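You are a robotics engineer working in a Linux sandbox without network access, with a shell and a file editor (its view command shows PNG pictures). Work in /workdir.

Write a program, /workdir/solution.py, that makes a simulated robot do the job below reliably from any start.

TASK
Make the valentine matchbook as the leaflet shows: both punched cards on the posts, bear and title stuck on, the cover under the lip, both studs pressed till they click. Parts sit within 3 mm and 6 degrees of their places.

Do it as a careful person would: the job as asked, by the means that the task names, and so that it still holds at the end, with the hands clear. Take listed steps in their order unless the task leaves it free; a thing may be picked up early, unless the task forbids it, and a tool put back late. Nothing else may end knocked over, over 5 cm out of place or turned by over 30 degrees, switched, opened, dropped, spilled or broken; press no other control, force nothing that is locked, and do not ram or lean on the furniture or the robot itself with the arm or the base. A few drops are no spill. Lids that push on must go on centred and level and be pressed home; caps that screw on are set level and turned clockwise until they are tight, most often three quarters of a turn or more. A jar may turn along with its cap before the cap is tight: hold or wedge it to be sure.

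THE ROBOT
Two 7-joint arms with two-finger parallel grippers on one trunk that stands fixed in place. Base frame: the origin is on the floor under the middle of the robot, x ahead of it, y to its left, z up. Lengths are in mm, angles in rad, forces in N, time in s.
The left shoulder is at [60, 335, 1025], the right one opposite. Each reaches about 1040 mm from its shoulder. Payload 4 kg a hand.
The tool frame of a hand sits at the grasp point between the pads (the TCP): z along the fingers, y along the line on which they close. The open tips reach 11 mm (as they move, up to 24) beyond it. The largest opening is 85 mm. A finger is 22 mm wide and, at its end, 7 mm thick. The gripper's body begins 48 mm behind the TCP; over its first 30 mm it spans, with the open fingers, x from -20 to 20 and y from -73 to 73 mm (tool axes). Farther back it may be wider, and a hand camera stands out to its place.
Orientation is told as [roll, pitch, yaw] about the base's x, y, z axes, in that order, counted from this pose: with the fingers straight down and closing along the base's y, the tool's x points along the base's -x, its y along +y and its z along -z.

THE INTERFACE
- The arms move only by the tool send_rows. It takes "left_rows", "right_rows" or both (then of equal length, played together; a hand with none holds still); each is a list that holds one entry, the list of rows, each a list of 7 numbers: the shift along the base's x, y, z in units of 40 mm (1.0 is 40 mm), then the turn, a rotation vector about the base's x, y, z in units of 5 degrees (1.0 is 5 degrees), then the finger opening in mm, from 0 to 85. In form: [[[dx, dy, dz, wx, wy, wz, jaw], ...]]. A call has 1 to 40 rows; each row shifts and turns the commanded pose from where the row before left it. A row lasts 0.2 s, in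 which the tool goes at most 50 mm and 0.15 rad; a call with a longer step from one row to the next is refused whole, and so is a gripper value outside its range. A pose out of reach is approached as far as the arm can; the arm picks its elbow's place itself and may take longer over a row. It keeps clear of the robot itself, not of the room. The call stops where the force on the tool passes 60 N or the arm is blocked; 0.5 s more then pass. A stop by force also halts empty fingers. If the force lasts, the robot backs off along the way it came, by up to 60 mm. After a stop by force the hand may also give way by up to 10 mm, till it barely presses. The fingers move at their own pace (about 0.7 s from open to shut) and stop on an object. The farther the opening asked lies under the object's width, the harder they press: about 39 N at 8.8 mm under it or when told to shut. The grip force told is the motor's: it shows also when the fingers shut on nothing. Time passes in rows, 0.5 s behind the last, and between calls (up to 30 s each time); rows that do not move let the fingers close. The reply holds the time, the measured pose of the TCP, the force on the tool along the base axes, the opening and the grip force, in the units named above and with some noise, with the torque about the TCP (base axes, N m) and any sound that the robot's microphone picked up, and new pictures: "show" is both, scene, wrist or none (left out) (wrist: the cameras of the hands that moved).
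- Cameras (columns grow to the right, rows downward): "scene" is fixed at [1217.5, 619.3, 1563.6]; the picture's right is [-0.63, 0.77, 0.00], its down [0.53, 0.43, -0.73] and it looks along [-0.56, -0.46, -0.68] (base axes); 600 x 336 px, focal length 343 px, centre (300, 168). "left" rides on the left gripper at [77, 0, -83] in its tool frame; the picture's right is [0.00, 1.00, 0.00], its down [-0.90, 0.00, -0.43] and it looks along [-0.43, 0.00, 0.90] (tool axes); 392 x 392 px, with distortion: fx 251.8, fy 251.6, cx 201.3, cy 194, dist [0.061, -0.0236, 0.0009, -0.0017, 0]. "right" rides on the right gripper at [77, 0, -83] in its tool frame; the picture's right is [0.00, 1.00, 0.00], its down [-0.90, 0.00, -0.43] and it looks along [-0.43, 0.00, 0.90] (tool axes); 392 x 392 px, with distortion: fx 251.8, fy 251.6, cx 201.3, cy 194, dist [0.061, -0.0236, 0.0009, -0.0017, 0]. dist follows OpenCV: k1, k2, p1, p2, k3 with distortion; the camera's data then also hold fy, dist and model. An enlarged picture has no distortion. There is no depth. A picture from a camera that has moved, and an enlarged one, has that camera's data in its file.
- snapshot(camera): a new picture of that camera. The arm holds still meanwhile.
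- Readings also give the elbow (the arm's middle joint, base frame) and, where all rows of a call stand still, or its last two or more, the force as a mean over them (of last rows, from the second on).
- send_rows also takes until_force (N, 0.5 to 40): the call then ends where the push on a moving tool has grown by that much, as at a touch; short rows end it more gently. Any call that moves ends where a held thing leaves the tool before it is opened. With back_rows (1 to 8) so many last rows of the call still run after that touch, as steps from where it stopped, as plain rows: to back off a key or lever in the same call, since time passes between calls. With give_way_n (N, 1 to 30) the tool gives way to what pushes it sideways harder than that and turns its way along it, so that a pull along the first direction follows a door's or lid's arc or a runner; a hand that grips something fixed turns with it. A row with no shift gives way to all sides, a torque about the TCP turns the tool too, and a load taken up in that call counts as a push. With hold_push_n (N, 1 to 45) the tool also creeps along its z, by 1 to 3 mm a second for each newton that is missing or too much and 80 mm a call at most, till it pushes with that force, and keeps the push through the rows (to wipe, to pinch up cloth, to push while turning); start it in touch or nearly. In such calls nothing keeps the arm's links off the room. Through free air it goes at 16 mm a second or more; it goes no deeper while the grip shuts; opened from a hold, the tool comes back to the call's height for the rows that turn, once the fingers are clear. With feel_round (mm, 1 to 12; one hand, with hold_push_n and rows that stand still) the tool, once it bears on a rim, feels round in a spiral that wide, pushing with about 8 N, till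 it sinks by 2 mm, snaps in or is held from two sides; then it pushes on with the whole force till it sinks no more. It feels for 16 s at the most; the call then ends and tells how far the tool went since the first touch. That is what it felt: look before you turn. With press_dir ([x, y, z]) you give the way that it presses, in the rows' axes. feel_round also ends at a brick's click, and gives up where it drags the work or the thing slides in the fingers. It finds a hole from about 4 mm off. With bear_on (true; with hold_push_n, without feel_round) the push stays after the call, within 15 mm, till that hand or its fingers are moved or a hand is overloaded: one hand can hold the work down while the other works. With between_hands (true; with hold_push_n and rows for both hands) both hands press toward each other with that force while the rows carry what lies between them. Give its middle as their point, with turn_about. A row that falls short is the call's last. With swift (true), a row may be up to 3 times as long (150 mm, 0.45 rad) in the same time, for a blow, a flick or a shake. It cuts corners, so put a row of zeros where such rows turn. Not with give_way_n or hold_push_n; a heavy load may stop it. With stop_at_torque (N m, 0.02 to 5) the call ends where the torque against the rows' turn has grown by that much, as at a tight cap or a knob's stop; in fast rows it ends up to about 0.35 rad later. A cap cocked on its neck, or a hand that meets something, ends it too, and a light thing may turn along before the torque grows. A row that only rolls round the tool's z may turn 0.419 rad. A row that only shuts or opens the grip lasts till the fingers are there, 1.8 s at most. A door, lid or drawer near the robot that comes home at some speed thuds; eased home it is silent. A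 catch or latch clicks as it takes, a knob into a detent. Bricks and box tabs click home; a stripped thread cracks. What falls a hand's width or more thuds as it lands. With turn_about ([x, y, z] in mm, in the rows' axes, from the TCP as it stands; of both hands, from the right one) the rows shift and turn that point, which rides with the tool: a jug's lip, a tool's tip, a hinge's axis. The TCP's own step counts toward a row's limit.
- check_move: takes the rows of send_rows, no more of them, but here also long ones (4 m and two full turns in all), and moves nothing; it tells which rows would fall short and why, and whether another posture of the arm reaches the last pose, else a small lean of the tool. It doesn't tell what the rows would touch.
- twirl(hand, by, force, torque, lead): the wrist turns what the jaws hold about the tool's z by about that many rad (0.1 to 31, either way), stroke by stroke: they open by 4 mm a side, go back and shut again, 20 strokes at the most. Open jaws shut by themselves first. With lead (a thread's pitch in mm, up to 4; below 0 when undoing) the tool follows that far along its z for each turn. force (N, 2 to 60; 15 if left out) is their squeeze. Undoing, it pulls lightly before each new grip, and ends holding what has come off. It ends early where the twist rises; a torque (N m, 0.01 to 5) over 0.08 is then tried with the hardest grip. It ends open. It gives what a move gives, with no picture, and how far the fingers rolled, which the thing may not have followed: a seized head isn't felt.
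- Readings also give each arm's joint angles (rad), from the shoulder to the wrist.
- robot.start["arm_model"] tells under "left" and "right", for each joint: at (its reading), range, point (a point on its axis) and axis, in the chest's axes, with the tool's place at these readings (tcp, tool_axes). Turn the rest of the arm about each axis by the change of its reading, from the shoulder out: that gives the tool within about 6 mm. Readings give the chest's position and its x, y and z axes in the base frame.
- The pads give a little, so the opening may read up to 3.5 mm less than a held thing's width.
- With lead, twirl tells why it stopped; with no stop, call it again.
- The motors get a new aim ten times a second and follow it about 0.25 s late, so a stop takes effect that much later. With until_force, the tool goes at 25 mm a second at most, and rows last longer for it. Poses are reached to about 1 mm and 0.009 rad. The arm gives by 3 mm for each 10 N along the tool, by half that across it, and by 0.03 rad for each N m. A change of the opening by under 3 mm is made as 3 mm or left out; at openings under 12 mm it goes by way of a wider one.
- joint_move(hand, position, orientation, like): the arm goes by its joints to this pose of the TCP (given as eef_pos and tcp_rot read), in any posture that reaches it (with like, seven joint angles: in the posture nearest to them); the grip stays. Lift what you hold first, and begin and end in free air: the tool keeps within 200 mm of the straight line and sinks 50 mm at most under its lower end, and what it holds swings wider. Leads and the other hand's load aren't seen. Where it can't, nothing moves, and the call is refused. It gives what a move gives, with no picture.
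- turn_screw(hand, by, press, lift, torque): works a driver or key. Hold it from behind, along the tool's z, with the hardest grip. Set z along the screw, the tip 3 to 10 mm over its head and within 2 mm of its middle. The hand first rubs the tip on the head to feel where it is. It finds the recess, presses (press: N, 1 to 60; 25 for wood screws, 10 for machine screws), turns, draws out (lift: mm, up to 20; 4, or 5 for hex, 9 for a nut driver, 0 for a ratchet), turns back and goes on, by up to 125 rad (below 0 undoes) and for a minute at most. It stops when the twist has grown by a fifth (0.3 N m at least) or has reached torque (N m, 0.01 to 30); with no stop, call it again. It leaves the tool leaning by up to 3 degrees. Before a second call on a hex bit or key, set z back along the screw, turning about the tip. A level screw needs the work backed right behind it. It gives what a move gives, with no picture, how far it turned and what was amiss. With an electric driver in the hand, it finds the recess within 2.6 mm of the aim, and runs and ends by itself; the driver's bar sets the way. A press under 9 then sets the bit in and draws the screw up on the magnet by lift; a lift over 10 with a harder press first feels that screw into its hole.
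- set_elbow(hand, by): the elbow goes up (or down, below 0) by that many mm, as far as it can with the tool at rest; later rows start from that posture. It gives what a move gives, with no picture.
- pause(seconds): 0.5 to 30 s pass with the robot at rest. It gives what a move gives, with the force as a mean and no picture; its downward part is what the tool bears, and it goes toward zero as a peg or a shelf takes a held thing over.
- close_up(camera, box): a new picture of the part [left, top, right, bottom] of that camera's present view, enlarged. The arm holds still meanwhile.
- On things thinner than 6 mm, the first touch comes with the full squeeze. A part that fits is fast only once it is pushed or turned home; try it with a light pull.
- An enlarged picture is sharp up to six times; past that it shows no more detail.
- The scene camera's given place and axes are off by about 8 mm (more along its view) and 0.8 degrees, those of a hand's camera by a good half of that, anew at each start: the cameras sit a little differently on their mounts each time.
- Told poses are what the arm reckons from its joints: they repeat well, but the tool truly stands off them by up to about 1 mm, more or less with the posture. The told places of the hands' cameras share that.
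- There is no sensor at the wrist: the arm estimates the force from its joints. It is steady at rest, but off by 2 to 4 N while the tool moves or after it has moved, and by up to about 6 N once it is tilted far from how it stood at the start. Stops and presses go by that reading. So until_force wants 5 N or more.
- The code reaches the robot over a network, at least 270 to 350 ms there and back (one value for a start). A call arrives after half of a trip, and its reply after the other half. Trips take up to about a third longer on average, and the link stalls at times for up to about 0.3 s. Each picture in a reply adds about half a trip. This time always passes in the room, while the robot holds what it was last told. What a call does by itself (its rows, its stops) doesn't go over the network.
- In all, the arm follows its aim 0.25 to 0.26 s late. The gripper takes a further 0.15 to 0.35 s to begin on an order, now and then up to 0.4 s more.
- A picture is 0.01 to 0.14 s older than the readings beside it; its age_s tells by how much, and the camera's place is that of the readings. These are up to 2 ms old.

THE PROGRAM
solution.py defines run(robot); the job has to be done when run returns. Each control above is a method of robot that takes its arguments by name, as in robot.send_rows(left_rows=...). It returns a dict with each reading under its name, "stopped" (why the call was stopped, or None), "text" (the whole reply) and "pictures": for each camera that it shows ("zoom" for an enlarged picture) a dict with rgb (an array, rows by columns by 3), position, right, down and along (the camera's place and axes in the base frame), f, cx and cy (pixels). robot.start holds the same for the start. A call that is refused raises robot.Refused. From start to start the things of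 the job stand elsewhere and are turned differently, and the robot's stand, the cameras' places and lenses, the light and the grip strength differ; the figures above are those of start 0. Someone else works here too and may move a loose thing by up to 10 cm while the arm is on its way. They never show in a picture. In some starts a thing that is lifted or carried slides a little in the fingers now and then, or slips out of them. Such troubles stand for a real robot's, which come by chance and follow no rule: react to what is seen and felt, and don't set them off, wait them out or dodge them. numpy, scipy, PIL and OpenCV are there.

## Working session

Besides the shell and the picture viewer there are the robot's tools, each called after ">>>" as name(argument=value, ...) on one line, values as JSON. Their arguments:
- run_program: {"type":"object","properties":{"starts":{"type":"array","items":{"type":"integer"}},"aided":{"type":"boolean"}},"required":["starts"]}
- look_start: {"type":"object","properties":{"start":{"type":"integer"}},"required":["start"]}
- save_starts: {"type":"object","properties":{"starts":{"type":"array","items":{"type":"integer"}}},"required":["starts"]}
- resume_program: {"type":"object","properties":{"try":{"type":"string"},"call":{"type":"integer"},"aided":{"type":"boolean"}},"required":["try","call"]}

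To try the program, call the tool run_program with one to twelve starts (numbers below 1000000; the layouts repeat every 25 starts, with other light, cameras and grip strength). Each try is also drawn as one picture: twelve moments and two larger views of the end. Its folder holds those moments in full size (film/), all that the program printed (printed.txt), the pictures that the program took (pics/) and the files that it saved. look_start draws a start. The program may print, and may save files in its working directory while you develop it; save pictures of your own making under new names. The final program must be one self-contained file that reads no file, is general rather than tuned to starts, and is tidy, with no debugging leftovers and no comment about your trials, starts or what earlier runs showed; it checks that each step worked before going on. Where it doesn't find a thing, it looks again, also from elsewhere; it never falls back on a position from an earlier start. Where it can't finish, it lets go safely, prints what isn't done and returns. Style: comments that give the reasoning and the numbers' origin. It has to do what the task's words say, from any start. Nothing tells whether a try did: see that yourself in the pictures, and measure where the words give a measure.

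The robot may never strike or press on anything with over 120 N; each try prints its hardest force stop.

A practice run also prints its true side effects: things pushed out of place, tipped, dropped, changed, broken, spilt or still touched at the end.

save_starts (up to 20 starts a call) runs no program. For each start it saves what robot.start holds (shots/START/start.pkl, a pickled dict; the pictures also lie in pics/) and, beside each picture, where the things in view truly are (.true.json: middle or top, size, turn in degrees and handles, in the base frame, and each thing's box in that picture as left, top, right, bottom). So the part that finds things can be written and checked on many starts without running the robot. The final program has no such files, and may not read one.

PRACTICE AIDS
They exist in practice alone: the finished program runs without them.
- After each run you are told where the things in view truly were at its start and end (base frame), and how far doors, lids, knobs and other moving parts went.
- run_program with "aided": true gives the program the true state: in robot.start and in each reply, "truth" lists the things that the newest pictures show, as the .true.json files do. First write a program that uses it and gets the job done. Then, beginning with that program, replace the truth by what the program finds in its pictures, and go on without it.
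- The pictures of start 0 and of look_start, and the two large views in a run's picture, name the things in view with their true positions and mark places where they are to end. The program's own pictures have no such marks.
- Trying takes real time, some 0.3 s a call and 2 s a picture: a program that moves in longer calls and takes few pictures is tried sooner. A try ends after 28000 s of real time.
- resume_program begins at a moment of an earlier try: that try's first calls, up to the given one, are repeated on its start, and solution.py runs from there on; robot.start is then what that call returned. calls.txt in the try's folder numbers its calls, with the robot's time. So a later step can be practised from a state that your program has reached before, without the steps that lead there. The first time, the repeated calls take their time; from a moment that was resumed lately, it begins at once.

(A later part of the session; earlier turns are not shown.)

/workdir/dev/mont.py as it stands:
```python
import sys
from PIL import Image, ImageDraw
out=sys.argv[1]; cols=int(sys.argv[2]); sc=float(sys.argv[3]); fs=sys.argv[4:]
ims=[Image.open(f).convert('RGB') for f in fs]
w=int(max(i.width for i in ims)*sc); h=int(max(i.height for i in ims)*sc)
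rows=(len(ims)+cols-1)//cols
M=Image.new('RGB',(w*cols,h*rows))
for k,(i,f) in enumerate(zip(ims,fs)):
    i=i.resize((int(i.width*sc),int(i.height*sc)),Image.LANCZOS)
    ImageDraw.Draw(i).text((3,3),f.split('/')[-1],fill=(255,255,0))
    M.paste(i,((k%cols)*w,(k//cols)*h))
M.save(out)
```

>>> run_program(starts=[177,178,179,180,181,182,183,184,185,186,187,192])

```text
start 177: the program ran to its end; ended at 813 s after 390 calls; force stops 0; side effects: none; picture: runs/096_start177/film.png
truly, at the start (base frame, mm): blue punched card middle [725.0, 155.0, 771.0], turned 178.0 degrees; pink punched card middle [725.0, -275.0, 771.0], turned -178.0 degrees; padded bear sticker middle [630.0, 138.0, 771.0], turned 180.0 degrees; padded title sticker middle [630.0, -295.0, 771.0], turned 180.0 degrees; red press stud middle [571.0, -313.0, 758.0], turned -37.0 degrees; red press stud middle [774.0, -146.0, 766.0], turned -28.0 degrees; matchbook wrap front cover middle [690.0, -133.0, 768.0], turned to -0.0 degrees (shut 90.0, open 0.0); matchbook wrap spine middle [690.0, -86.0, 768.0], turned to -0.0 degrees (shut 90.0, open 0.0); grey project board middle [685.0, -60.0, 760.0], turned -90.0 degrees; matchbook wrap middle [690.0, -30.0, 768.0], turned 180.0 degrees; matchbook wrap foot fold middle [690.0, 26.0, 768.0], turned to 0.0 degrees (shut 90.0, open 0.0); matchbook leaflet middle [668.0, 481.0, 883.0], turned -88.0 degrees; matchbook wrap lip middle [690.0, 41.0, 768.0], turned to 0.0 degrees (shut 90.0, open 0.0)
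truly, at the end (base frame, mm): blue punched card middle [692.0, -29.0, 770.0], turned 179.0 degrees; padded bear sticker middle [692.0, -38.0, 773.0], turned 179.0 degrees; padded title sticker middle [691.0, -66.0, 777.0], turned 179.0 degrees; red press stud middle [674.0, 12.0, 780.0], turned 8.0 degrees; red press stud middle [710.0, 11.0, 780.0], turned -29.0 degrees; matchbook leaflet middle [668.0, 481.0, 883.0], turned -88.0 degrees
truly, parts that move: matchbook wrap front cover turns from 90 (shut) to 0 (open) degrees: -0 at the start, -0 to 96.1 on the way, 95.1 at the end; matchbook wrap spine turns from 90 (shut) to 0 (open) degrees: -0 at the start, -1.1 to 118.9 on the way, 84.4 at the end; matchbook wrap foot fold turns from 90 (shut) to 0 (open) degrees: 0 at the start, 0 to 117.6 on the way, 101.6 at the end; matchbook wrap lip turns from 90 (shut) to 0 (open) degrees: 0 at the start, 0 to 82.2 on the way, 76.2 at the end

start 178: the program ran to its end; ended at 767 s after 363 calls; force stops 0; side effects: none; picture: runs/096_start178/film.png
truly, at the start (base frame, mm): blue punched card middle [725.0, 205.0, 771.0], turned 178.0 degrees; pink punched card middle [725.0, -225.0, 771.0], turned -178.0 degrees; padded bear sticker middle [630.0, 188.0, 771.0], turned 180.0 degrees; padded title sticker middle [630.0, -245.0, 771.0], turned 180.0 degrees; red press stud middle [618.0, 60.0, 766.0], turned -164.0 degrees; red press stud middle [748.0, -58.0, 766.0], turned 66.0 degrees; matchbook leaflet middle [710.0, 557.0, 883.0], turned -90.0 degrees; matchbook wrap front cover middle [690.0, -83.0, 768.0], turned to -0.0 degrees (shut 90.0, open 0.0); matchbook wrap spine middle [690.0, -36.0, 768.0], turned to -0.0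 degrees (shut 90.0, open 0.0); grey project board middle [685.0, -10.0, 760.0], turned -90.0 degrees; matchbook wrap middle [690.0, 20.0, 768.0], turned 180.0 degrees; matchbook wrap lip middle [690.0, 91.0, 768.0], turned to 0.0 degrees (shut 90.0, open 0.0); matchbook wrap foot fold middle [690.0, 76.0, 768.0], turned to 0.0 degrees (shut 90.0, open 0.0)
truly, at the end (base frame, mm): blue punched card middle [694.0, 24.0, 770.0], turned 180.0 degrees; padded bear sticker middle [694.0, 14.0, 773.0], turned 178.0 degrees; padded title sticker middle [694.0, -13.0, 777.0], turned 180.0 degrees; matchbook leaflet middle [710.0, 557.0, 883.0], turned -90.0 degrees
truly, parts that move: matchbook wrap front cover turns from 90 (shut) to 0 (open) degrees: -0 at the start, -0 to 95.1 on the way, 92.3 at the end; matchbook wrap spine turns from 90 (shut) to 0 (open) degrees: -0 at the start, -1.3 to 118.8 on the way, 87.2 at the end; matchbook wrap lip turns from 90 (shut) to 0 (open) degrees: 0 at the start, -4.5 to 96 on the way, 76.7 at the end; matchbook wrap foot fold turns from 90 (shut) to 0 (open) degrees: 0 at the start, 0 to 117.9 on the way, 101.2 at the end

start 179: the program ran to its end; ended at 781 s after 369 calls; force stops 0; side effects: none; picture: runs/096_start179/film.png
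truly, at the start (base frame, mm): blue punched card middle [725.0, 105.0, 771.0], turned 178.0 degrees; pink punched card middle [725.0, -325.0, 771.0], turned -178.0 degrees; padded bear sticker middle [630.0, 88.0, 771.0], turned 180.0 degrees; padded title sticker middle [630.0, -345.0, 771.0], turned 180.0 degrees; matchbook leaflet middle [682.0, 408.0, 883.0], turned -93.0 degrees; matchbook wrap lip middle [690.0, -9.0, 768.0], turned to 0.0 degrees (shut 90.0, open 0.0); matchbook wrap foot fold middle [690.0, -24.0, 768.0], turned to 0.0 degrees (shut 90.0, open 0.0)
truly, at the end (base frame, mm): blue punched card middle [694.0, -76.0, 770.0], turned 179.0 degrees; padded bear sticker middle [694.0, -85.0, 773.0], turned 178.0 degrees; padded title sticker middle [693.0, -113.0, 777.0], turned 179.0 degrees; matchbook leaflet middle [682.0, 408.0, 883.0], turned -93.0 degrees
truly, parts that move: matchbook wrap lip turns from 90 (shut) to 0 (open) degrees: 0 at the start, -3.6 to 95.3 on the way, 76.6 at the end; matchbook wrap foot fold turns from 90 (shut) to 0 (open) degrees: 0 at the start, -0.6 to 116 on the way, 101.3 at the end; matchbook wrap front cover turns from 90 (shut) to 0 (open) degrees: -0 at the start, -0 to 96.3 on the way, 91.2 at the end; matchbook wrap spine turns from 90 (shut) to 0 (open) degrees: -0 at the start, -2.1 to 117.8 on the way, 88.3 at the end

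start 180: the program ran to its end; ended at 818 s after 380 calls; force stops 0; side effects: none; picture: runs/096_start180/film.png
truly, at the start (base frame, mm): blue punched card middle [675.0, 105.0, 771.0], turned 178.0 degrees; pink punched card middle [675.0, -325.0, 771.0], turned -178.0 degrees; padded bear sticker middle [580.0, 88.0, 771.0], turned 180.0 degrees; padded title sticker middle [580.0, -345.0, 771.0], turned 180.0 degrees; red press stud middle [562.0, -80.0, 766.0], turned -27.0 degrees; red press stud middle [588.0, -216.0, 766.0], turned -161.0 degrees; matchbook wrap front cover middle [640.0, -183.0, 768.0], turned to -0.0 degrees (shut 90.0, open 0.0); matchbook wrap spine middle [640.0, -136.0, 768.0], turned to -0.0 degrees (shut 90.0, open 0.0); matchbook leaflet middle [636.0, 398.0, 883.0], turned -97.0 degrees; matchbook wrap middle [640.0, -80.0, 768.0], turned 180.0 degrees; grey project board middle [635.0, -110.0, 760.0], turned -90.0 degrees; matchbook wrap foot fold middle [640.0, -24.0, 768.0], turned to 0.0 degrees (shut 90.0, open 0.0); matchbook wrap lip middle [640.0, -9.0, 768.0], turned to 0.0 degrees (shut 90.0, open 0.0); floral card scrap middle [836.0, -254.0, 756.0], turned -92.0 degrees; pink library card middle [835.0, 285.0, 750.0], turned -86.0 degrees
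truly, at the end (base frame, mm): blue punched card middle [637.0, -78.0, 770.0], turned 180.0 degrees; padded bear sticker middle [637.0, -87.0, 773.0], turned 180.0 degrees; padded title sticker middle [638.0, -115.0, 777.0], turned -180.0 degrees; matchbook leaflet middle [636.0, 398.0, 883.0], turned -97.0 degrees
truly, parts that move: matchbook wrap front cover turns from 90 (shut) to 0 (open) degrees: -0 at the start, -0 to 96.4 on the way, 94.1 at the end; matchbook wrap spine turns from 90 (shut) to 0 (open) degrees: -0 at the start, -1.7 to 118.7 on the way, 85.3 at the end; matchbook wrap foot fold turns from 90 (shut) to 0 (open) degrees: 0 at the start, -0.1 to 116.1 on the way, 101.1 at the end; matchbook wrap lip turns from 90 (shut) to 0 (open) degrees: 0 at the start, 0 to 93.9 on the way, 76.8 at the end

start 181: the program ran to its end; ended at 804 s after 369 calls; force stops 0; side effects: none; picture: runs/096_start181/film.png
truly, at the start (base frame, mm): blue punched card middle [725.0, 155.0, 771.0], turned 178.0 degrees; padded bear sticker middle [630.0, 139.0, 771.0], turned -180.0 degrees; matchbook leaflet middle [686.0, 461.0, 883.0], turned -83.0 degrees; matchbook wrap lip middle [690.0, 41.0, 768.0], turned to 0.0 degrees (shut 90.0, open 0.0); matchbook wrap foot fold middle [690.0, 26.0, 768.0], turned to 0.0 degrees (shut 90.0, open 0.0); matchbook wrap middle [690.0, -30.0, 768.0], turned -180.0 degrees
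truly, at the end (base frame, mm): blue punched card middle [692.0, -29.0, 770.0], turned 180.0 degrees; padded bear sticker middle [692.0, -39.0, 773.0], turned 178.0 degrees; padded title sticker middle [693.0, -66.0, 777.0], turned -180.0 degrees; matchbook leaflet middle [686.0, 461.0, 883.0], turned -83.0 degrees
truly, parts that move: matchbook wrap lip turns from 90 (shut) to 0 (open) degrees: 0 at the start, 0 to 88.6 on the way, 76.5 at the end; matchbook wrap foot fold turns from 90 (shut) to 0 (open) degrees: 0 at the start, 0 to 116.2 on the way, 101.4 at the end; matchbook wrap spine turns from 90 (shut) to 0 (open) degrees: -0 at the start, -1.1 to 118.9 on the way, 87.6 at the end; matchbook wrap front cover turns from 90 (shut) to 0 (open) degrees: -0 at the start, -0.1 to 95.3 on the way, 91.9 at the end

start 182: the program ran to its end; ended at 766 s after 364 calls; force stops 0; side effects: none; picture: runs/096_start182/film.png
truly, at the start (base frame, mm): blue punched card middle [725.0, 105.0, 771.0], turned 178.0 degrees; pink punched card middle [725.0, -325.0, 771.0], turned -178.0 degrees; padded bear sticker middle [630.0, 88.0, 771.0], turned 180.0 degrees; padded title sticker middle [630.0, -345.0, 771.0], turned 180.0 degrees; red press stud middle [568.0, 30.0, 758.0], turned -79.0 degrees; red press stud middle [609.0, -179.0, 766.0], turned -145.0 degrees; matchbook wrap front cover middle [690.0, -183.0, 768.0], turned to -0.0 degrees (shut 90.0, open 0.0); matchbook wrap spine middle [690.0, -136.0, 768.0], turned to -0.0 degrees (shut 90.0, open 0.0); grey project board middle [685.0, -110.0, 760.0], turned -90.0 degrees; matchbook wrap middle [690.0, -80.0, 768.0], turned 180.0 degrees; matchbook wrap foot fold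 middle [690.0, -24.0, 768.0], turned to 0.0 degrees (shut 90.0, open 0.0); matchbook wrap lip middle [690.0, -9.0, 768.0], turned to 0.0 degrees (shut 90.0, open 0.0); matchbook leaflet middle [668.0, 439.0, 883.0], turned -91.0 degrees
truly, at the end (base frame, mm): blue punched card middle [691.0, -77.0, 770.0], turned 179.0 degrees; padded bear sticker middle [690.0, -87.0, 773.0], turned 179.0 degrees; padded title sticker middle [690.0, -115.0, 777.0], turned 179.0 degrees; red press stud middle [709.0, -36.0, 780.0], turned -46.0 degrees; matchbook leaflet middle [668.0, 439.0, 883.0], turned -91.0 degrees
truly, parts that move: matchbook wrap front cover turns from 90 (shut) to 0 (open) degrees: -0 at the start, -0 to 96 on the way, 94.2 at the end; matchbook wrap spine turns from 90 (shut) to 0 (open) degrees: -0 at the start, -1.8 to 118.1 on the way, 85.3 at the end; matchbook wrap foot fold turns from 90 (shut) to 0 (open) degrees: 0 at the start, 0 to 116.4 on the way, 100.9 at the end; matchbook wrap lip turns from 90 (shut) to 0 (open) degrees: 0 at the start, 0 to 95.8 on the way, 77 at the end

start 183: the program ran to its end; ended at 933 s after 414 calls; force stops 0; side effects: none; picture: runs/096_start183/film.png
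truly, at the start (base frame, mm): blue punched card middle [675.0, 205.0, 771.0], turned 178.0 degrees; pink punched card middle [675.0, -225.0, 771.0], turned -178.0 degrees; padded bear sticker middle [580.0, 188.0, 771.0], turned 180.0 degrees; padded title sticker middle [580.0, -245.0, 771.0], turned 180.0 degrees; red press stud middle [750.0, 113.0, 758.0], turned -97.0 degrees; red press stud middle [727.0, -226.0, 766.0], turned -27.0 degrees; matchbook leaflet middle [643.0, 542.0, 883.0], turned -87.0 degrees; matchbook wrap lip middle [640.0, 91.0, 768.0], turned to 0.0 degrees (shut 90.0, open 0.0); matchbook wrap foot fold middle [640.0, 76.0, 768.0], turned to 0.0 degrees (shut 90.0, open 0.0); wash brush middle [785.0, -602.0, 754.0], turned 93.0 degrees
truly, at the end (base frame, mm): blue punched card middle [641.0, 21.0, 770.0], turned -179.0 degrees; padded bear sticker middle [639.0, 11.0, 773.0], turned -180.0 degrees; padded title sticker middle [642.0, -17.0, 777.0], turned -179.0 degrees; red press stud middle [658.0, 62.0, 780.0], turned 12.0 degrees; matchbook leaflet middle [643.0, 542.0, 883.0], turned -87.0 degrees
truly, parts that move: matchbook wrap lip turns from 90 (shut) to 0 (open) degrees: 0 at the start, 0 to 95.7 on the way, 76.7 at the end; matchbook wrap foot fold turns from 90 (shut) to 0 (open) degrees: 0 at the start, 0 to 115 on the way, 101.2 at the end; matchbook wrap front cover turns from 90 (shut) to 0 (open) degrees: -0 at the start, -0.9 to 95.7 on the way, 92.5 at the end; matchbook wrap spine turns from 90 (shut) to 0 (open) degrees: -0 at the start, -1.4 to 119.2 on the way, 87 at the end
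trouble: something slipped out of the left hand
trouble: no stud is to be seen where one should be

start 184: the program ran to its end; ended at 856 s after 409 calls; force stops 0; side effects: none; picture: runs/096_start184/film.png
truly, at the start (base frame, mm): blue punched card middle [725.0, 155.0, 771.0], turned 178.0 degrees; pink punched card middle [725.0, -275.0, 771.0], turned -178.0 degrees; padded bear sticker middle [630.0, 138.0, 771.0], turned 180.0 degrees; padded title sticker middle [630.0, -295.0, 771.0], turned 180.0 degrees; red press stud middle [575.0, -262.0, 758.0], turned 89.0 degrees; red press stud middle [576.0, 52.0, 758.0], turned -87.0 degrees; matchbook wrap lip middle [690.0, 41.0, 768.0], turned to 0.0 degrees (shut 90.0, open 0.0); matchbook wrap foot fold middle [690.0, 26.0, 768.0], turned to 0.0 degrees (shut 90.0, open 0.0)
truly, at the end (base frame, mm): blue punched card middle [693.0, -28.0, 770.0], turned 180.0 degrees; pink punched card middle [694.0, -28.0, 771.0], turned 180.0 degrees; padded bear sticker middle [694.0, -36.0, 773.0], turned 179.0 degrees; padded title sticker middle [693.0, -64.0, 777.0], turned 180.0 degrees; red press stud middle [676.0, 14.0, 780.0], turned -11.0 degrees; matchbook leaflet middle [677.0, 492.0, 883.0], turned -91.0 degrees
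truly, parts that move: matchbook wrap lip turns from 90 (shut) to 0 (open) degrees: 0 at the start, -1.2 to 89.4 on the way, 76.7 at the end; matchbook wrap foot fold turns from 90 (shut) to 0 (open) degrees: 0 at the start, -1 to 118.8 on the way, 101.2 at the end; matchbook wrap spine turns from 90 (shut) to 0 (open) degrees: -0 at the start, -1.3 to 119 on the way, 88.4 at the end; matchbook wrap front cover turns from 90 (shut) to 0 (open) degrees: -0 at the start, -0 to 95.4 on the way, 91.2 at the end
trouble: something slipped out of the right hand

start 185: the program ran to its end; ended at 801 s after 361 calls; force stops 0; side effects: none; picture: runs/096_start185/film.png
truly, at the start (base frame, mm): blue punched card middle [675.0, 155.0, 771.0], turned 178.0 degrees; pink punched card middle [675.0, -275.0, 771.0], turned -178.0 degrees; padded bear sticker middle [580.0, 138.0, 771.0], turned 180.0 degrees; padded title sticker middle [580.0, -295.0, 771.0], turned 180.0 degrees; red press stud middle [543.0, 54.0, 766.0], turned -96.0 degrees; red press stud middle [613.0, 99.0, 766.0], turned 103.0 degrees; matchbook leaflet middle [643.0, 484.0, 883.0], turned -95.0 degrees; matchbook wrap spine middle [640.0, -86.0, 768.0], turned to -0.0 degrees (shut 90.0, open 0.0); matchbook wrap front cover middle [640.0, -133.0, 768.0], turned to -0.0 degrees (shut 90.0, open 0.0); matchbook wrap middle [640.0, -30.0, 768.0], turned 180.0 degrees; grey project board middle [635.0, -60.0, 760.0], turned -90.0 degrees; matchbook wrap lip middle [640.0, 41.0, 768.0], turned to 0.0 degrees (shut 90.0, open 0.0); matchbook wrap foot fold middle [640.0, 26.0, 768.0], turned to 0.0 degrees (shut 90.0, open 0.0)
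truly, at the end (base frame, mm): blue punched card middle [644.0, -26.0, 770.0], turned 179.0 degrees; padded bear sticker middle [644.0, -36.0, 773.0], turned 179.0 degrees; padded title sticker middle [645.0, -62.0, 777.0], turned 180.0 degrees; red press stud middle [627.0, 16.0, 780.0], turned -97.0 degrees; red press stud middle [663.0, 15.0, 780.0], turned 100.0 degrees; matchbook leaflet middle [643.0, 484.0, 883.0], turned -95.0 degrees
truly, parts that move: matchbook wrap spine turns from 90 (shut) to 0 (open) degrees: -0 at the start, -1.5 to 117.7 on the way, 91.3 at the end; matchbook wrap front cover turns from 90 (shut) to 0 (open) degrees: -0 at the start, -0 to 95.1 on the way, 88.2 at the end; matchbook wrap lip turns from 90 (shut) to 0 (open) degrees: 0 at the start, 0 to 95.6 on the way, 77 at the end; matchbook wrap foot fold turns from 90 (shut) to 0 (open) degrees: 0 at the start, 0 to 117.8 on the way, 101 at the end

start 186: the program ran to its end; ended at 1274 s after 600 calls; force stops 0; side effects: none; picture: runs/096_start186/film.png
truly, at the start (base frame, mm): blue punched card middle [725.0, 105.0, 771.0], turned 178.0 degrees; pink punched card middle [725.0, -325.0, 771.0], turned -178.0 degrees; padded bear sticker middle [630.0, 88.0, 771.0], turned 180.0 degrees; padded title sticker middle [630.0, -345.0, 771.0], turned 180.0 degrees; red press stud middle [769.0, -140.0, 766.0], turned 17.0 degrees; red press stud middle [609.0, -65.0, 766.0], turned -20.0 degrees; matchbook wrap front cover middle [690.0, -183.0, 768.0], turned to -0.0 degrees (shut 90.0, open 0.0); matchbook wrap spine middle [690.0, -136.0, 768.0], turned to -0.0 degrees (shut 90.0, open 0.0); grey project board middle [685.0, -110.0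, 760.0], turned -90.0 degrees; matchbook leaflet middle [663.0, 400.0, 883.0], turned -93.0 degrees; matchbook wrap middle [690.0, -80.0, 768.0], turned 180.0 degrees; matchbook wrap lip middle [690.0, -9.0, 768.0], turned to 0.0 degrees (shut 90.0, open 0.0); matchbook wrap foot fold middle [690.0, -24.0, 768.0], turned to 0.0 degrees (shut 90.0, open 0.0)
truly, at the end (base frame, mm): blue punched card middle [693.0, -87.0, 770.0], turned 180.0 degrees; pink punched card middle [693.0, -87.0, 771.0], turned 180.0 degrees; padded bear sticker middle [693.0, -97.0, 773.0], turned 180.0 degrees; padded title sticker middle [631.0, -345.0, 771.0], turned 180.0 degrees; red press stud middle [594.0, -308.0, 765.0], turned -51.0 degrees; red press stud middle [617.0, -241.0, 770.0], turned -25.0 degrees; matchbook leaflet middle [663.0, 400.0, 883.0], turned -93.0 degrees; matchbook wrap front cover middle [693.0, -143.0, 817.0], turned to 54.6 degrees (shut 90.0, open 0.0)
truly, parts that move: matchbook wrap front cover turns from 90 (shut) to 0 (open) degrees: -0 at the start, -0.7 to 96.1 on the way, 54.6 at the end; matchbook wrap spine turns from 90 (shut) to 0 (open) degrees: -0 at the start, -1.5 to 119.3 on the way, 39.5 at the end; matchbook wrap lip turns from 90 (shut) to 0 (open) degrees: 0 at the start, -2.7 to 89.2 on the way, 51.8 at the end; matchbook wrap foot fold turns from 90 (shut) to 0 (open) degrees: 0 at the start, -0.5 to 118.9 on the way, 49 at the end
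trouble: a post's mouth is not to be seen
trouble: a post's mouth is not to be seen
trouble: a post's mouth is not to be seen
trouble: a post's mouth is not to be seen
trouble: a post's mouth is not to be seen
trouble: a post's mouth is not to be seen
trouble: a post's mouth is not to be seen
trouble: a post's mouth is not to be seen
trouble: a post's mouth is not to be seen
trouble: a post's mouth is not to be seen
trouble: a post's mouth is not to be seen
trouble: a post's mouth is not to be seen
stopped: gave up after 12 tries
not done: pressing the first stud in
not done: pressing the second stud in
not done: sticking the title on

start 187: the program ran to its end; ended at 763 s after 364 calls; force stops 0; side effects: none; picture: runs/096_start187/film.png
truly, at the start (base frame, mm): blue punched card middle [725.0, 155.0, 771.0], turned 178.0 degrees; pink punched card middle [725.0, -275.0, 771.0], turned -178.0 degrees; padded bear sticker middle [630.0, 139.0, 771.0], turned -180.0 degrees; padded title sticker middle [630.0, -295.0, 771.0], turned -180.0 degrees; red press stud middle [634.0, -9.0, 766.0], turned 163.0 degrees; red press stud middle [758.0, -90.0, 766.0], turned 4.0 degrees; matchbook wrap front cover middle [690.0, -133.0, 768.0], turned to -0.0 degrees (shut 90.0, open 0.0); matchbook wrap spine middle [690.0, -85.0, 768.0], turned to -0.0 degrees (shut 90.0, open 0.0); matchbook leaflet middle [675.0, 463.0, 883.0], turned -95.0 degrees; grey project board middle [685.0, -60.0, 760.0], turned -90.0 degrees; matchbook wrap middle [690.0, -30.0, 768.0], turned -180.0 degrees; matchbook wrap lip middle [690.0, 41.0, 768.0], turned to 0.0 degrees (shut 90.0, open 0.0); matchbook wrap foot fold middle [690.0, 26.0, 768.0],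 turned to 0.0 degrees (shut 90.0, open 0.0)
truly, at the end (base frame, mm): blue punched card middle [694.0, -26.0, 770.0], turned -180.0 degrees; padded bear sticker middle [693.0, -35.0, 773.0], turned 179.0 degrees; padded title sticker middle [693.0, -64.0, 777.0], turned 180.0 degrees; red press stud middle [676.0, 15.0, 780.0], turned 164.0 degrees; red press stud middle [712.0, 15.0, 780.0], turned 7.0 degrees; matchbook leaflet middle [675.0, 463.0, 883.0], turned -95.0 degrees
truly, parts that move: matchbook wrap front cover turns from 90 (shut) to 0 (open) degrees: -0 at the start, -0 to 94.7 on the way, 92.4 at the end; matchbook wrap spine turns from 90 (shut) to 0 (open) degrees: -0 at the start, -1.2 to 118.1 on the way, 87.1 at the end; matchbook wrap lip turns from 90 (shut) to 0 (open) degrees: 0 at the start, 0 to 95.7 on the way, 76.9 at the end; matchbook wrap foot fold turns from 90 (shut) to 0 (open) degrees: 0 at the start, -0.1 to 114.5 on the way, 101 at the end

start 192: the program ran to its end; ended at 1072 s after 503 calls; force stops 0; side effects: none; picture: runs/096_start192/film.png
truly, at the start (base frame, mm): blue punched card middle [675.0, 155.0, 771.0], turned 178.0 degrees; pink punched card middle [675.0, -275.0, 771.0], turned -178.0 degrees; padded bear sticker middle [580.0, 138.0, 771.0], turned 180.0 degrees; padded title sticker middle [580.0, -295.0, 771.0], turned 180.0 degrees; red press stud middle [521.0, -173.0, 758.0], turned -173.0 degrees; red press stud middle [585.0, -190.0, 765.0], turned 88.0 degrees; matchbook wrap front cover middle [640.0, -133.0, 768.0], turned to -0.0 degrees (shut 90.0, open 0.0); matchbook wrap spine middle [640.0, -86.0, 768.0], turned to -0.0 degrees (shut 90.0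, open 0.0); matchbook wrap middle [640.0, -30.0, 768.0], turned 180.0 degrees; grey project board middle [635.0, -60.0, 760.0], turned -90.0 degrees; matchbook wrap foot fold middle [640.0, 26.0, 768.0], turned to 0.0 degrees (shut 90.0, open 0.0); matchbook wrap lip middle [640.0, 41.0, 768.0], turned to 0.0 degrees (shut 90.0, open 0.0); matchbook leaflet middle [610.0, 484.0, 883.0], turned -90.0 degrees
truly, at the end (base frame, mm): blue punched card middle [642.0, -29.0, 770.0], turned 180.0 degrees; padded bear sticker middle [641.0, -38.0, 773.0], turned 179.0 degrees; padded title sticker middle [642.0, -67.0, 777.0], turned 179.0 degrees; matchbook leaflet middle [610.0, 484.0, 883.0], turned -90.0 degrees
truly, parts that move: matchbook wrap front cover turns from 90 (shut) to 0 (open) degrees: -0 at the start, -0.1 to 103.9 on the way, 102.6 at the end; matchbook wrap spine turns from 90 (shut) to 0 (open) degrees: -0 at the start, -2.1 to 118 on the way, 76.8 at the end; matchbook wrap foot fold turns from 90 (shut) to 0 (open) degrees: 0 at the start, 0 to 115.9 on the way, 101.4 at the end; matchbook wrap lip turns from 90 (shut) to 0 (open) degrees: 0 at the start, -3.5 to 91.1 on the way, 76.5 at the end
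trouble: something slipped out of the right hand
```

```bash
cd /workdir && ls runs/096_start186/pics | tail -150 | grep png | tr '\n' ' '; echo; sed -n 335,440p src/f_studs.py; cat src/g_main.py
```

```text
373_right.png 375_zoom.png 385_zoom.png 392_right.png 394_right.png 396_zoom.png 398_zoom.png 400_right.png 402_right.png 405_zoom.png 414_zoom.png 421_right.png 423_right.png 425_zoom.png 428_zoom.png 430_right.png 432_right.png 434_zoom.png 443_zoom.png 451_right.png 453_right.png 455_zoom.png 457_zoom.png 459_right.png 461_right.png 463_zoom.png 473_zoom.png 480_right.png 482_right.png 484_zoom.png 486_zoom.png 488_right.png 490_right.png 492_zoom.png 502_zoom.png 509_right.png 511_right.png 513_zoom.png 515_zoom.png 517_right.png 519_right.png 522_zoom.png 531_zoom.png 538_right.png 540_right.png 542_zoom.png 544_zoom.png 546_right.png 549_right.png 551_zoom.png 560_zoom.png 567_right.png 569_right.png 571_zoom.png 573_zoom.png 575_right.png 578_right.png 580_zoom.png 589_zoom.png 596_right.png 598_right.png 600_zoom.png 602_zoom.png 605_right.png 607_right.png 609_zoom.png 618_zoom.png 625_right.png 627_right.png 629_zoom.png 631_zoom.png 633_right.png 636_right.png 638_zoom.png 647_zoom.png 
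                self.ferry(arm, held, pose)
                arm.lower(pose, 5, 0)
                arm.release(JAW)
                arm.send([], rest=5)        # let it come to rest between the fingers
                arm.shift(22 * UP, speed=6)
            point = end.origin
        raise Failure("the stud does not stay as it is put")

    def in_the_way(self, point):
        """Whether a stray stud lies where the fingers go to take a parked one or to press it in."""
        return (np.all(np.abs(self.book.local(point)[:2]) < (45, 60))
                or any(np.linalg.norm((point - stud.origin)[:2]) < 35 for stud in self.parked.values()))

    def gather_studs(self, count):
        """See to it that so many studs stand in the holders. One is enough if it sets the left hand free."""
        failures = 0
        while failures < 8:
            before = len(self.parked)
            with self.guarded():
                self.survey((0, 0, -50, 50)[failures % 4])
                enough = self.parked and self.left.busy and (failures >= 4 or not any(map(self.in_the_way, self.strays)))
                if enough or len(self.parked) >= count:
                    return
                if self.strays:             # glare may spoil the view from above, so every other try does without
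                    self.stand_up(self.strays[failures // 2 % len(self.strays)], (-90 * (failures % 2), 90))
            failures += len(self.parked) <= before
        raise GiveUp("a stud cannot be found or stood up")

    def fasten(self, x):
        """Press a stud from a holder into the post at x."""
        def point():
            return socket.local(held.carried_by(arm.tool)(0, 0, -PIN))

        if len(self.parked) + len(self.fastened) < 2:       # one has fallen, and may lie in the way
            self.gather_studs(2 - len(self.fastened))
        arm, axes = self.right, self.book.axes @ orient(-90, OVERHEAD, -90)
        stud = self.parked.pop(min(self.parked))
        held = self.pick_stud(arm, stud, pinch(stud.origin, axes, 14, 4.5))
        drift = np.zeros(3)                 # by how much the point went astray when it missed
        for _ in range(3):
            picture, held = self.peer(arm, held, axes, self.book(x, 43, LIP_TOP + SAG - 4))
            socket = self.see_socket(picture, x)[0]
            lip = np.nanmedian(picture.sample(picture.redness(), plane_grid(self.book.moved((x, 37, LIP_TOP)), 4, 2, 1)))
            log("lip check", lip)
            if lip < 0.1:
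                raise Failure("the red lip does not lie over the post and the cover")
            snaps = self.shared["snaps"]
            arm.lower(pin_at(held, axes, socket(-drift)), SAG + 3, SAG + 1, 4, 2.5)
            log("over socket", point())
            arm.press(5, depth=16)
            log("entered", point(), arm.reading("ft_force"))
            drift += point() * (1, 1, 0)
            arm.press(22)                   # it clicks at about 15 N; as it may have sagged, its depth would tell nothing
            log("pressed", point(), arm.reading("ft_force"))
            arm.ease()
            if self.shared["snaps"] > snaps:
                self.fastened.append(x)
                arm.release(JAW)
                arm.shift(22 * UP, speed=6)
                return
            arm.shift(10 * UP, speed=3)
        raise Failure("the stud does not click into its post")


class Matchbook(Studs):
    """The job, step by step."""

    def persist(self, step, *arguments, tries=12):
        """Repeat a step until it has worked."""
        for again in range(tries):
            with self.guarded():
                if again and self.book is not None and len(self.hands()) == 2:
                    self.look_at_book()
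                return step(*arguments)
        raise GiveUp(f"gave up after {tries} tries")

    def find_parts(self):
        """Get to know how each part looks while it lies alone on its bed."""
        for part in sorted(self.parts, key=lambda part: part.bed[1]):
            if part.lost:
                self.find_part(part)

    def fold(self):
        """Fold both flaps. The left hand stays on the lip, which would spring back."""
        self.check_card(self.right, self.parts[1])      # sticking the bear on may have lifted it
        self.gather_studs(2)
        self.make_way(self.left)
        self.fold_cover(); checkpoint(self, "cover")
        self.right.busy = True
        self.persist(self.fold_lip, tries=3)
        self.right.busy, self.left.busy, self.closed = False, True, True
        self.right.ease()
        self.right.shift(15 * UP, speed=4)

    def leave_lip(self):
        self.left.busy = False
        self.left.ease()
        self.left.shift(20 * UP, speed=4)
        self.left.shift(self.book.axes @ vec(-20, 40, 20))

    def first_stud(self):
        self.fasten(18)
        hinges(self.left.robot, "stud 1")
        self.leave_lip()

    def steps(self):
        blue, pink, bear, title = self.parts
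        return [("finding the wrap", self.persist, self.set_up),
                ("finding the parts", self.persist, self.find_parts),
                ("standing the studs up", self.gather_studs, 2),
                ("threading the blue card", self.persist, self.thread_card, blue),
                ("threading the pink card", self.persist, self.thread_card, pink),
                ("sticking the bear on", self.persist, self.stick, bear),
                ("folding cover and lip", self.fold),
                ("pressing the first stud in", self.persist, self.first_stud),
                ("pressing the second stud in", self.persist, self.fasten, -18),
                ("sticking the title on", self.persist, self.stick, title)]

    def make(self):
        steps = self.steps()
        steps = steps[getattr(self, "resume", 0):]  # DEBUG
        try:
            while steps:
                self.now = steps[0][0]  # DEBUG
                _, step, *arguments = steps[0]
                step(*arguments)
                checkpoint(self, self.now)
                steps.pop(0)
        except Exception as trouble:        # whatever it was, the hands have to end empty and clear
            log("CRASH", where(), repr(trouble))
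            print(f"stopped: {trouble}")
            for name, *_ in steps:
                print(f"not done: {name}")
        for arm in (self.right, self.left):
            with suppress(Failure):
                if arm.source is None:
                    arm.grip(max(arm.jaw, 10))      # shut fingers may have caught a flap
                self.let_go(arm)
        for arm in (self.left, self.right):
            with suppress(Failure):
                arm.go(arm.home) if self.board is None else self.rest(arm)


def run(robot):
    Matchbook(robot).make()
```

View /workdir/runs/096_start186/film.png

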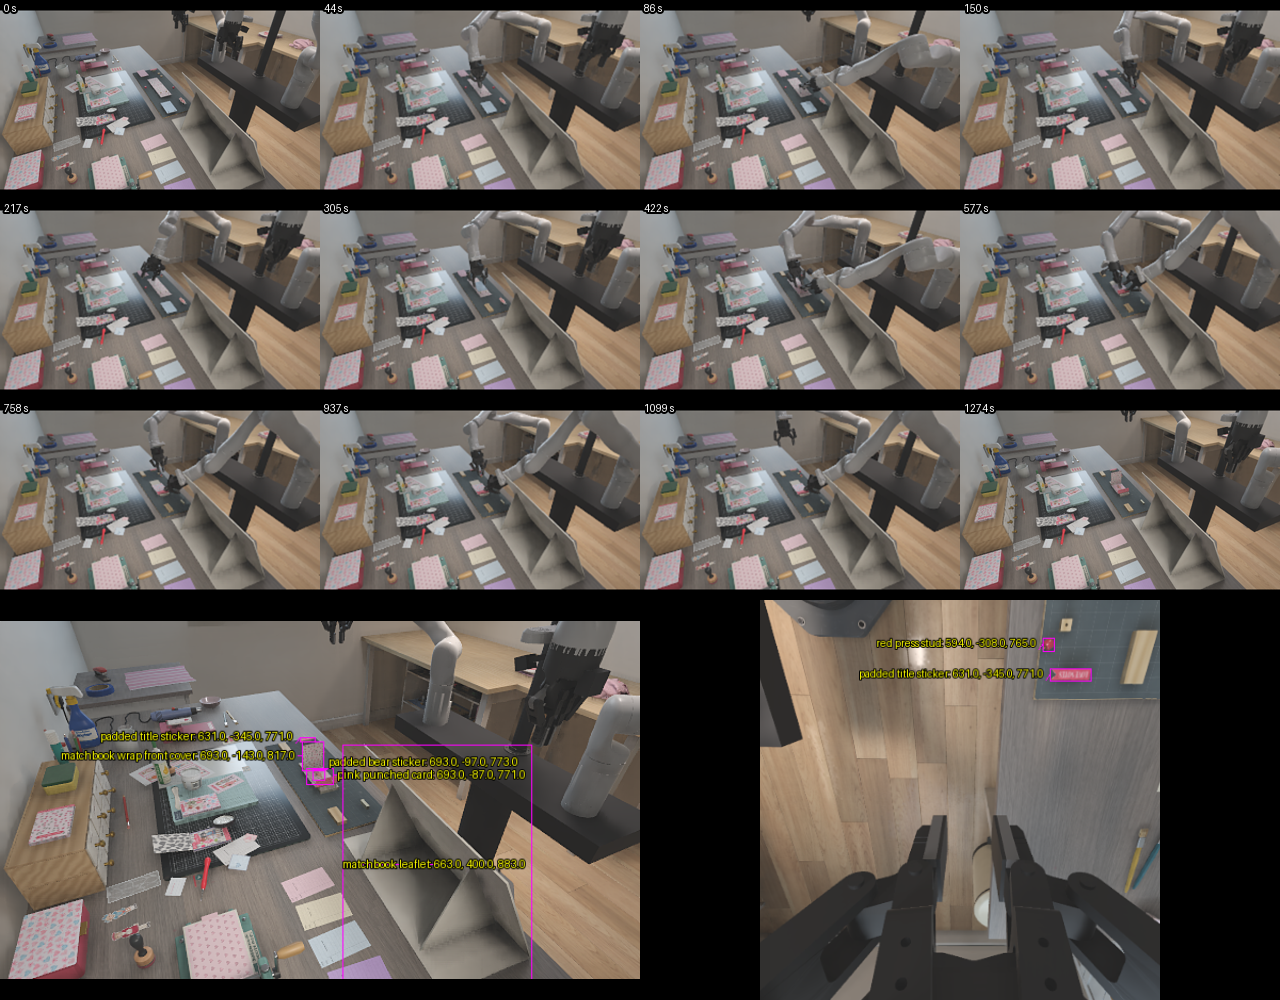

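```bash
cd /workdir && ls runs/096_start186/pics | grep png | tr '\n' ' ' | cut -c1-3000 | tail -c 1700; echo; grep -n "def peer" -A28 src/f_studs.py; cat src/e_folds.py
```

```text
8_zoom.png 089_zoom.png 104_zoom.png 108_zoom.png 110_right.png 113_right.png 115_zoom.png 118_zoom.png 120_zoom.png 130_zoom.png 145_zoom.png 149_zoom.png 152_right.png 154_right.png 157_zoom.png 164_zoom.png 168_zoom.png 175_zoom.png 178_zoom.png 182_zoom.png 189_zoom.png 192_zoom.png 195_zoom.png 202_zoom.png 205_zoom.png 213_zoom.png 216_zoom.png 218_right.png 219_zoom.png 222_zoom.png 229_zoom.png 232_zoom.png 255_right.png 256_zoom.png 257_zoom.png 259_zoom.png 261_right.png 263_right.png 274_zoom.png 301_zoom.png 320_zoom.png 324_zoom.png 334_zoom.png 341_right.png 343_right.png 346_zoom.png 355_zoom.png 362_right.png 365_right.png 367_zoom.png 369_zoom.png 371_right.png 373_right.png 375_zoom.png 385_zoom.png 392_right.png 394_right.png 396_zoom.png 398_zoom.png 400_right.png 402_right.png 405_zoom.png 414_zoom.png 421_right.png 423_right.png 425_zoom.png 428_zoom.png 430_right.png 432_right.png 434_zoom.png 443_zoom.png 451_right.png 453_right.png 455_zoom.png 457_zoom.png 459_right.png 461_right.png 463_zoom.png 473_zoom.png 480_right.png 482_right.png 484_zoom.png 486_zoom.png 488_right.png 490_right.png 492_zoom.png 502_zoom.png 509_right.png 511_right.png 513_zoom.png 515_zoom.png 517_right.png 519_right.png 522_zoom.png 531_zoom.png 538_right.png 540_right.png 542_zoom.png 544_zoom.png 546_right.png 549_right.png 551_zoom.png 560_zoom.png 567_right.png 569_right.png 571_zoom.png 573_zoom.png 575_right.png 578_right.png 580_zoom.png 589_zoom.png 596_right.png 598_right.png 600_zoom.png 602_zoom.png 605_right.png 607_right.png 609_zoom.png 618_zoom.png 625_right.png 627_right.png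 629_zoom.png 631_zoom.png 633_right.png 636_right.png 638_zoom.png 647_zoom.png 

277:    def peer(self, arm, held, axes, hole):
278-        """Hold the stud short of a hole so that one picture shows both. Gives it and the stud's frame in the tool's."""
279-        pose = pin_at(held, axes, hole - 24 * heading(bearing(axes[:, 0])) + 5 * UP)
280-        self.ferry(arm, held, pose)
281-        arm.lower(pose, 3, 0)
282-        stud = held.carried_by(arm.tool)
283-        picture = arm.zoom([hole, stud.origin], 13)
284-        if axes[2, 0] > 0:                  # only from above does its rim show between the fingers
285-            rim = Frame(stud(0, 0, 2), turn(arm.tool.yaw * UP))
286-            # In the fingers' shadow it is darker than all around it, as well as redder.
287-            red, green = picture.red(), picture.rgb[..., 1]
288-            image = np.minimum(red - 1.6 * green, 0) - 0.7 * green
289-            seen = fit(picture, image, rim, PINCHED, 3, vec(2, 0.4, 0.01, 0.01, 0.01, 0.01))[0]
290-            log("held stud", seen.seen_from(rim).origin); keep("peer", picture, rim=rim)
291-            held = Frame(stud.origin + seen.origin - rim.origin, stud.axes).seen_from(arm.tool)
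292-        truth(arm.robot, "press stud", cam=arm.side)
293-        return picture, held
294-
295-    def park(self, arm, held, axes, holder):
296-        def depth():
297-            return -holder.local(held.carried_by(arm.tool)(0, 0, -PIN))[2]
298-
299-        picture, held = self.peer(arm, held, axes, holder.origin)
300-        holder, agree = fit(picture, picture.red(), holder, HOLDER, 3.5, vec(4, 4, 1.5, 0.01, 0.01, 3))
301-        log("holder", holder.seen_from(self.board), agree.mean())
302-        if agree.mean() < 0.5:
303-            raise Failure("the holder is not where it should be")
304-        arm.lower(pin_at(held, axes, holder.origin), SAG + 2, 4, 2.5, 1.5)
305-        arm.press(4, step=2.5, depth=10)


LIP_HOLES = np.array([(-18, 69.5, 0), (18, 69.5, 0)])       # while the lip lies open
LIP_HOLE = Outline([2.2 * heading(a)[:2] for a in range(0, 360, 20)], 0.0)


class Flap:
    """A narrow strip and a panel that hinge on one end of the back, and the hand that folds them.

    Pushing on the panel bends the inner crease alone, and card springs back. So each crease is first
    overbent by itself: the inner one by pushing, the outer one by pinching the panel and swinging it.
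    """

    def __init__(self, book, arm, side, strip, x, edge):
        self.book, self.arm, self.side, self.strip, self.x, self.edge = book, arm, side, strip, x, edge

    def step(self, inner, outer, along, roll, pitch, opening, off=0.5, outside=0.0):
        """Pose and opening that put the outer finger's tip `along` the panel, `off` its outer face.

        inner and outer are the creases' angles; the wrist leans outward by roll, toward the robot by pitch.
        """
        a, c = np.radians(inner), np.radians(inner + outer)
        out = 52 + self.strip * np.cos(a) + along * np.cos(c) + off * np.sin(c)
        up = -0.5 + self.strip * np.sin(a) + along * np.sin(c) - off * np.cos(c)
        axes = self.book.axes @ turn(vec(-self.side * roll, 0, 0)) @ orient(180, pitch, 180)
        anchor = vec(self.edge, -self.side * (opening / 2 + outside), tip(opening))
        return posed(anchor, axes, self.book(self.x, self.side * out, up)), opening

    def play(self, steps, speed):
        try:
            self.arm.play([self.step(*step) for step in steps], speed)
        except Slip:                        # the flap stays between the fingers, so folding can go on
            self.arm.play([self.step(*steps[-1])], speed)
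        if VERBOSE: hinges(self.arm.robot, str(steps[-1][:2]))


class Folds(Placing):
    def fold_cover(self):
        left, right = self.left, self.right
        cover = Flap(self.book, right, -1, 7, 0, 0)
        self.hold_book()
        start = cover.step(0, 0, 93, 45, 0, 30, 3.7)[0]
        self.travel(right, raised(start, 30), jaw=30)
        self.fit_book(right.zoom(self.book(WRAP.corners)))
        cover.book = self.book
        right.lower(cover.step(0, 0, 93, 45, 0, 30, 3.7)[0], 6, 0)
        cover.play([(0, 0, 85, 45, 0, 30, 4)], 3)
        cover.play([(3, 3, 84.5, 45, 0, 30, 4), (8, 7, 83, 45, 0, 30, 3), (17, 13, 78, 45, 0, 30, 2)]
                   + [(inner, 10, 75, 45, 0, 30) for inner in (35, 50, 65, 80, 95, 108, 118)], 8)
        cover.play([(105, 7, 75, 40, 5, 30), (95, 7, 75, 30, 10, 30), (85, 5, 75, 15, 20, 30), (77, 3, 75, 10, 30, 30)], 8)
        cover.play([(77, 3, 75, 10, 30, opening) for opening in (20, 10, 0, 0, 0)], 3)
        cover.play([(inner, 80 - inner, 75, 10, 30, 0) for inner in (60, 40, 20, 0, -22)], 2)
        cover.play([(-22, angle + 22, 75, 90 - angle, 30, 0) for angle in (88, 94)], 8)
        cover.play([(inner, 94 - inner, 75, -4, 30, 0) for inner in (0, 20, 35, 50)], 2)
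        cover.play([(50, 44, 75, -4, 30, opening) for opening in (10, 20, 30)], 3)
        cover.play([(56, 56, 72, 5, 20, 30), (62, 62, 68, 25, 10, 30), (70, 70, 65, 45, 0, 30),
                    (76, 76, 65, 45, 0, 30, 2)], 8)
        cover.play([(76, 76, 65, 45, 0, opening, 2) for opening in (20, 10, 0)], 3)
        left.shift(8 * UP, speed=3, rest=0)
        left.shift(self.book.axes @ vec(-20, 30, 30), speed=10)
        cover.play([(85, 85, 65, 45, 0, 0, 4), (90, 90, 62, 45, 0, 0, 7)], 5)
        if not right.press(10, depth=24):
            raise Failure("the right hand does not get the cover down")
        log("cover held", self.book.local(right.tool(0, 7, tip(0))), right.reading("ft_force"))
        hinges(right.robot, "cover down")

    def check_cover(self, picture):
        """The folded cover ends short of the posts: the card's pink shows between them, but not behind them."""
        card, cover = (tint(picture.colour(plane_grid(self.book.moved(middle), 10, half, 1)), 0.1)
                       for middle, half in (((2, 45, 2.4), 3), ((12, 26, COVER_TOP), 6)))
        log("cover check", np.linalg.norm(card - cover))
        if np.linalg.norm(card - cover) < 0.035:    # a third of what the two colours differ by
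            raise Failure("the cover does not lie over the cards")

    def find_open_lip(self, picture):
        """By its two holes, through which the dark mat shows; a finger hides part of its end."""
        holes = [search(picture, -picture.red(), self.book.moved(hole), (6, 6), LIP_HOLE, [0], 0.25, 2.5) for hole in LIP_HOLES]
        shifts = self.book.local([hole.origin for hole, _ in holes]) - LIP_HOLES
        log("open lip", shifts, *[score for _, score in holes])
        if min(score for _, score in holes) < 0.6 or np.linalg.norm(shifts[0] - shifts[1]) > 2.5:
            raise Failure("the lip does not lie open where it should")
        self.book = self.book.moved(shifts.mean(0))

    def fold_lip(self):
        left = self.left
        lip = Flap(self.book, left, 1, 8, -22, -11)
        self.travel(left, raised(lip.step(0, 0, 32, 40, 30, 30, 4)[0], 25), jaw=30, height=35)
        picture = left.zoom(self.book([(x, y, 0) for x in (-35, 35) for y in (50, 82)]), margin=15)
        self.find_open_lip(picture)
        self.check_cover(picture)
        lip.book = self.book
        left.lower(lip.step(0, 0, 28, 40, 30, 30, 4)[0], 8, 3, 0)
        lip.play([(0, 0, 18.5, 40, 30, 30, 4.3)], 3)
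        lip.play([(3, 3, 18, 40, 30, 30, 3.5), (10, 8, 17, 40, 30, 30, 2.5), (22, 12, 15, 40, 30, 30, 1.5)]
                 + [(inner, 8, 13, 40, 30, 30) for inner in (42, 57, 72, 87, 102, 118)], 3)
        lip.play([(95, 7, 13, 30, 30, 30), (85, 5, 12, 20, 30, 30), (77, 3, 11, 10, 30, 30)], 3)
        lip.play([(77, 3, 11, 10, 30, opening) for opening in (20, 10, 0, 0, 0)], 3)
        lip.play([(inner, 80 - inner, 11, 10, 30, 0) for inner in (60, 40, 20, 0)] + [(0, 85, 11, 5, 30, 0)], 2)
        lip.play([(inner, 85 - inner, 11, 5, 30, 0) for inner in (20, 35, 48)], 2)
        left.grip(30)                       # the arm keeps still: the fingers open late and would carry the lip along
        lip.play([(45, 38, 11, 5, 30, 30), (56, 56, 12, 10, 30, 30), (62, 62, 13, 25, 30, 30), (70, 70, 13, 40, 30, 30)], 3)
        lip.play([(76, 76, 8, 42, 30, 30, 0.5, 7), (81, 81, 9, 45, 30, 30, 0.5, 7)], 1.5)
        lip.play([(81, 81, 9, 45, 30, opening, 0.5, 7) for opening in (25, 20, 15, 10, 0, 0, 0)], 1)
        lip.play([(85, 85, 9, 40, 30, 0, 0.5, 7)], 1)
        self.seat_lip()

    def lip_error(self):
        """By how much the lip's free hole lies beyond its post.

        The book creeps by up to 2 mm in folding, so small errors are told by where the post's brass begins in the hole.
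        """
        around = self.book.moved((18, 43, LIP_TOP))
        picture = self.left.zoom(around.origin, 16)
        darkness = -np.minimum(picture.red(), 1.8 * picture.rgb[..., 2])    # red and white count alike, brass as dark
        hole, score = search(picture, darkness, around, (2, 8), LIP_HOLE, [0], 0.25, 2.5)
        if score < 0.5:
            raise Failure("the lip's hole is not to be seen")
        brass = picture.sample(picture.yellowness(), plane_grid(hole, 0.5, 2.5, 0.1)).mean(0) > 0.065
        beyond, rim = around.local(hole.origin)[1], np.argmax([*brass, True]) / 10 - 2.5
        log("hole", around.local(hole.origin), score, -1.8 - rim, self.book.local(self.left.tool(-11, -7, tip(0))), self.left.reading("ft_force")); keep("hole", picture, around=around)
        hinges(self.left.robot, "lip down")
        return beyond if beyond > 3.5 else -1.8 - rim   # in a seated hole the brass begins 1.8 mm short of the middle

    def seat_lip(self):
        """Press the lip down and work it along till its holes lie over the posts."""
        left, along = self.left, self.book.axes[:, 1]
        if not left.press(4, depth=14):
            raise Failure("the left hand does not get the lip down")
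        error = self.lip_error()
        if error < -1.4:                    # the foot leans in; pressed beyond the posts, the lip levers it up
            left.ease()
            left.shift(6 * UP - 7 * along, speed=2)
            left.press(6, depth=14)
        for _ in range(4):                  # after more steps than these the finger would run off the lip
            if abs(error) > 1.4:            # a stud's point finds the post through a hole that is this far off
                left.shift(-np.sign(error) * 2 * along, speed=0.5, rest=2)
                error = self.lip_error()
        if abs(error) > 3:
            raise Failure("the lip's holes do not come over the posts")
```

```bash
cd /workdir && d=runs/096_start186/pics; L=$(ls $d/*_zoom.png | awk -F/ '{n=substr($NF,1,3)+0; if(n>=270 && n<=390) print}'); echo $L | sed "s#$d/##g"; python3 dev/mont.py /tmp/m.png 5 0.75 $L
```

```text
274_zoom.png 301_zoom.png 320_zoom.png 324_zoom.png 334_zoom.png 346_zoom.png 355_zoom.png 367_zoom.png 369_zoom.png 375_zoom.png 385_zoom.png
```

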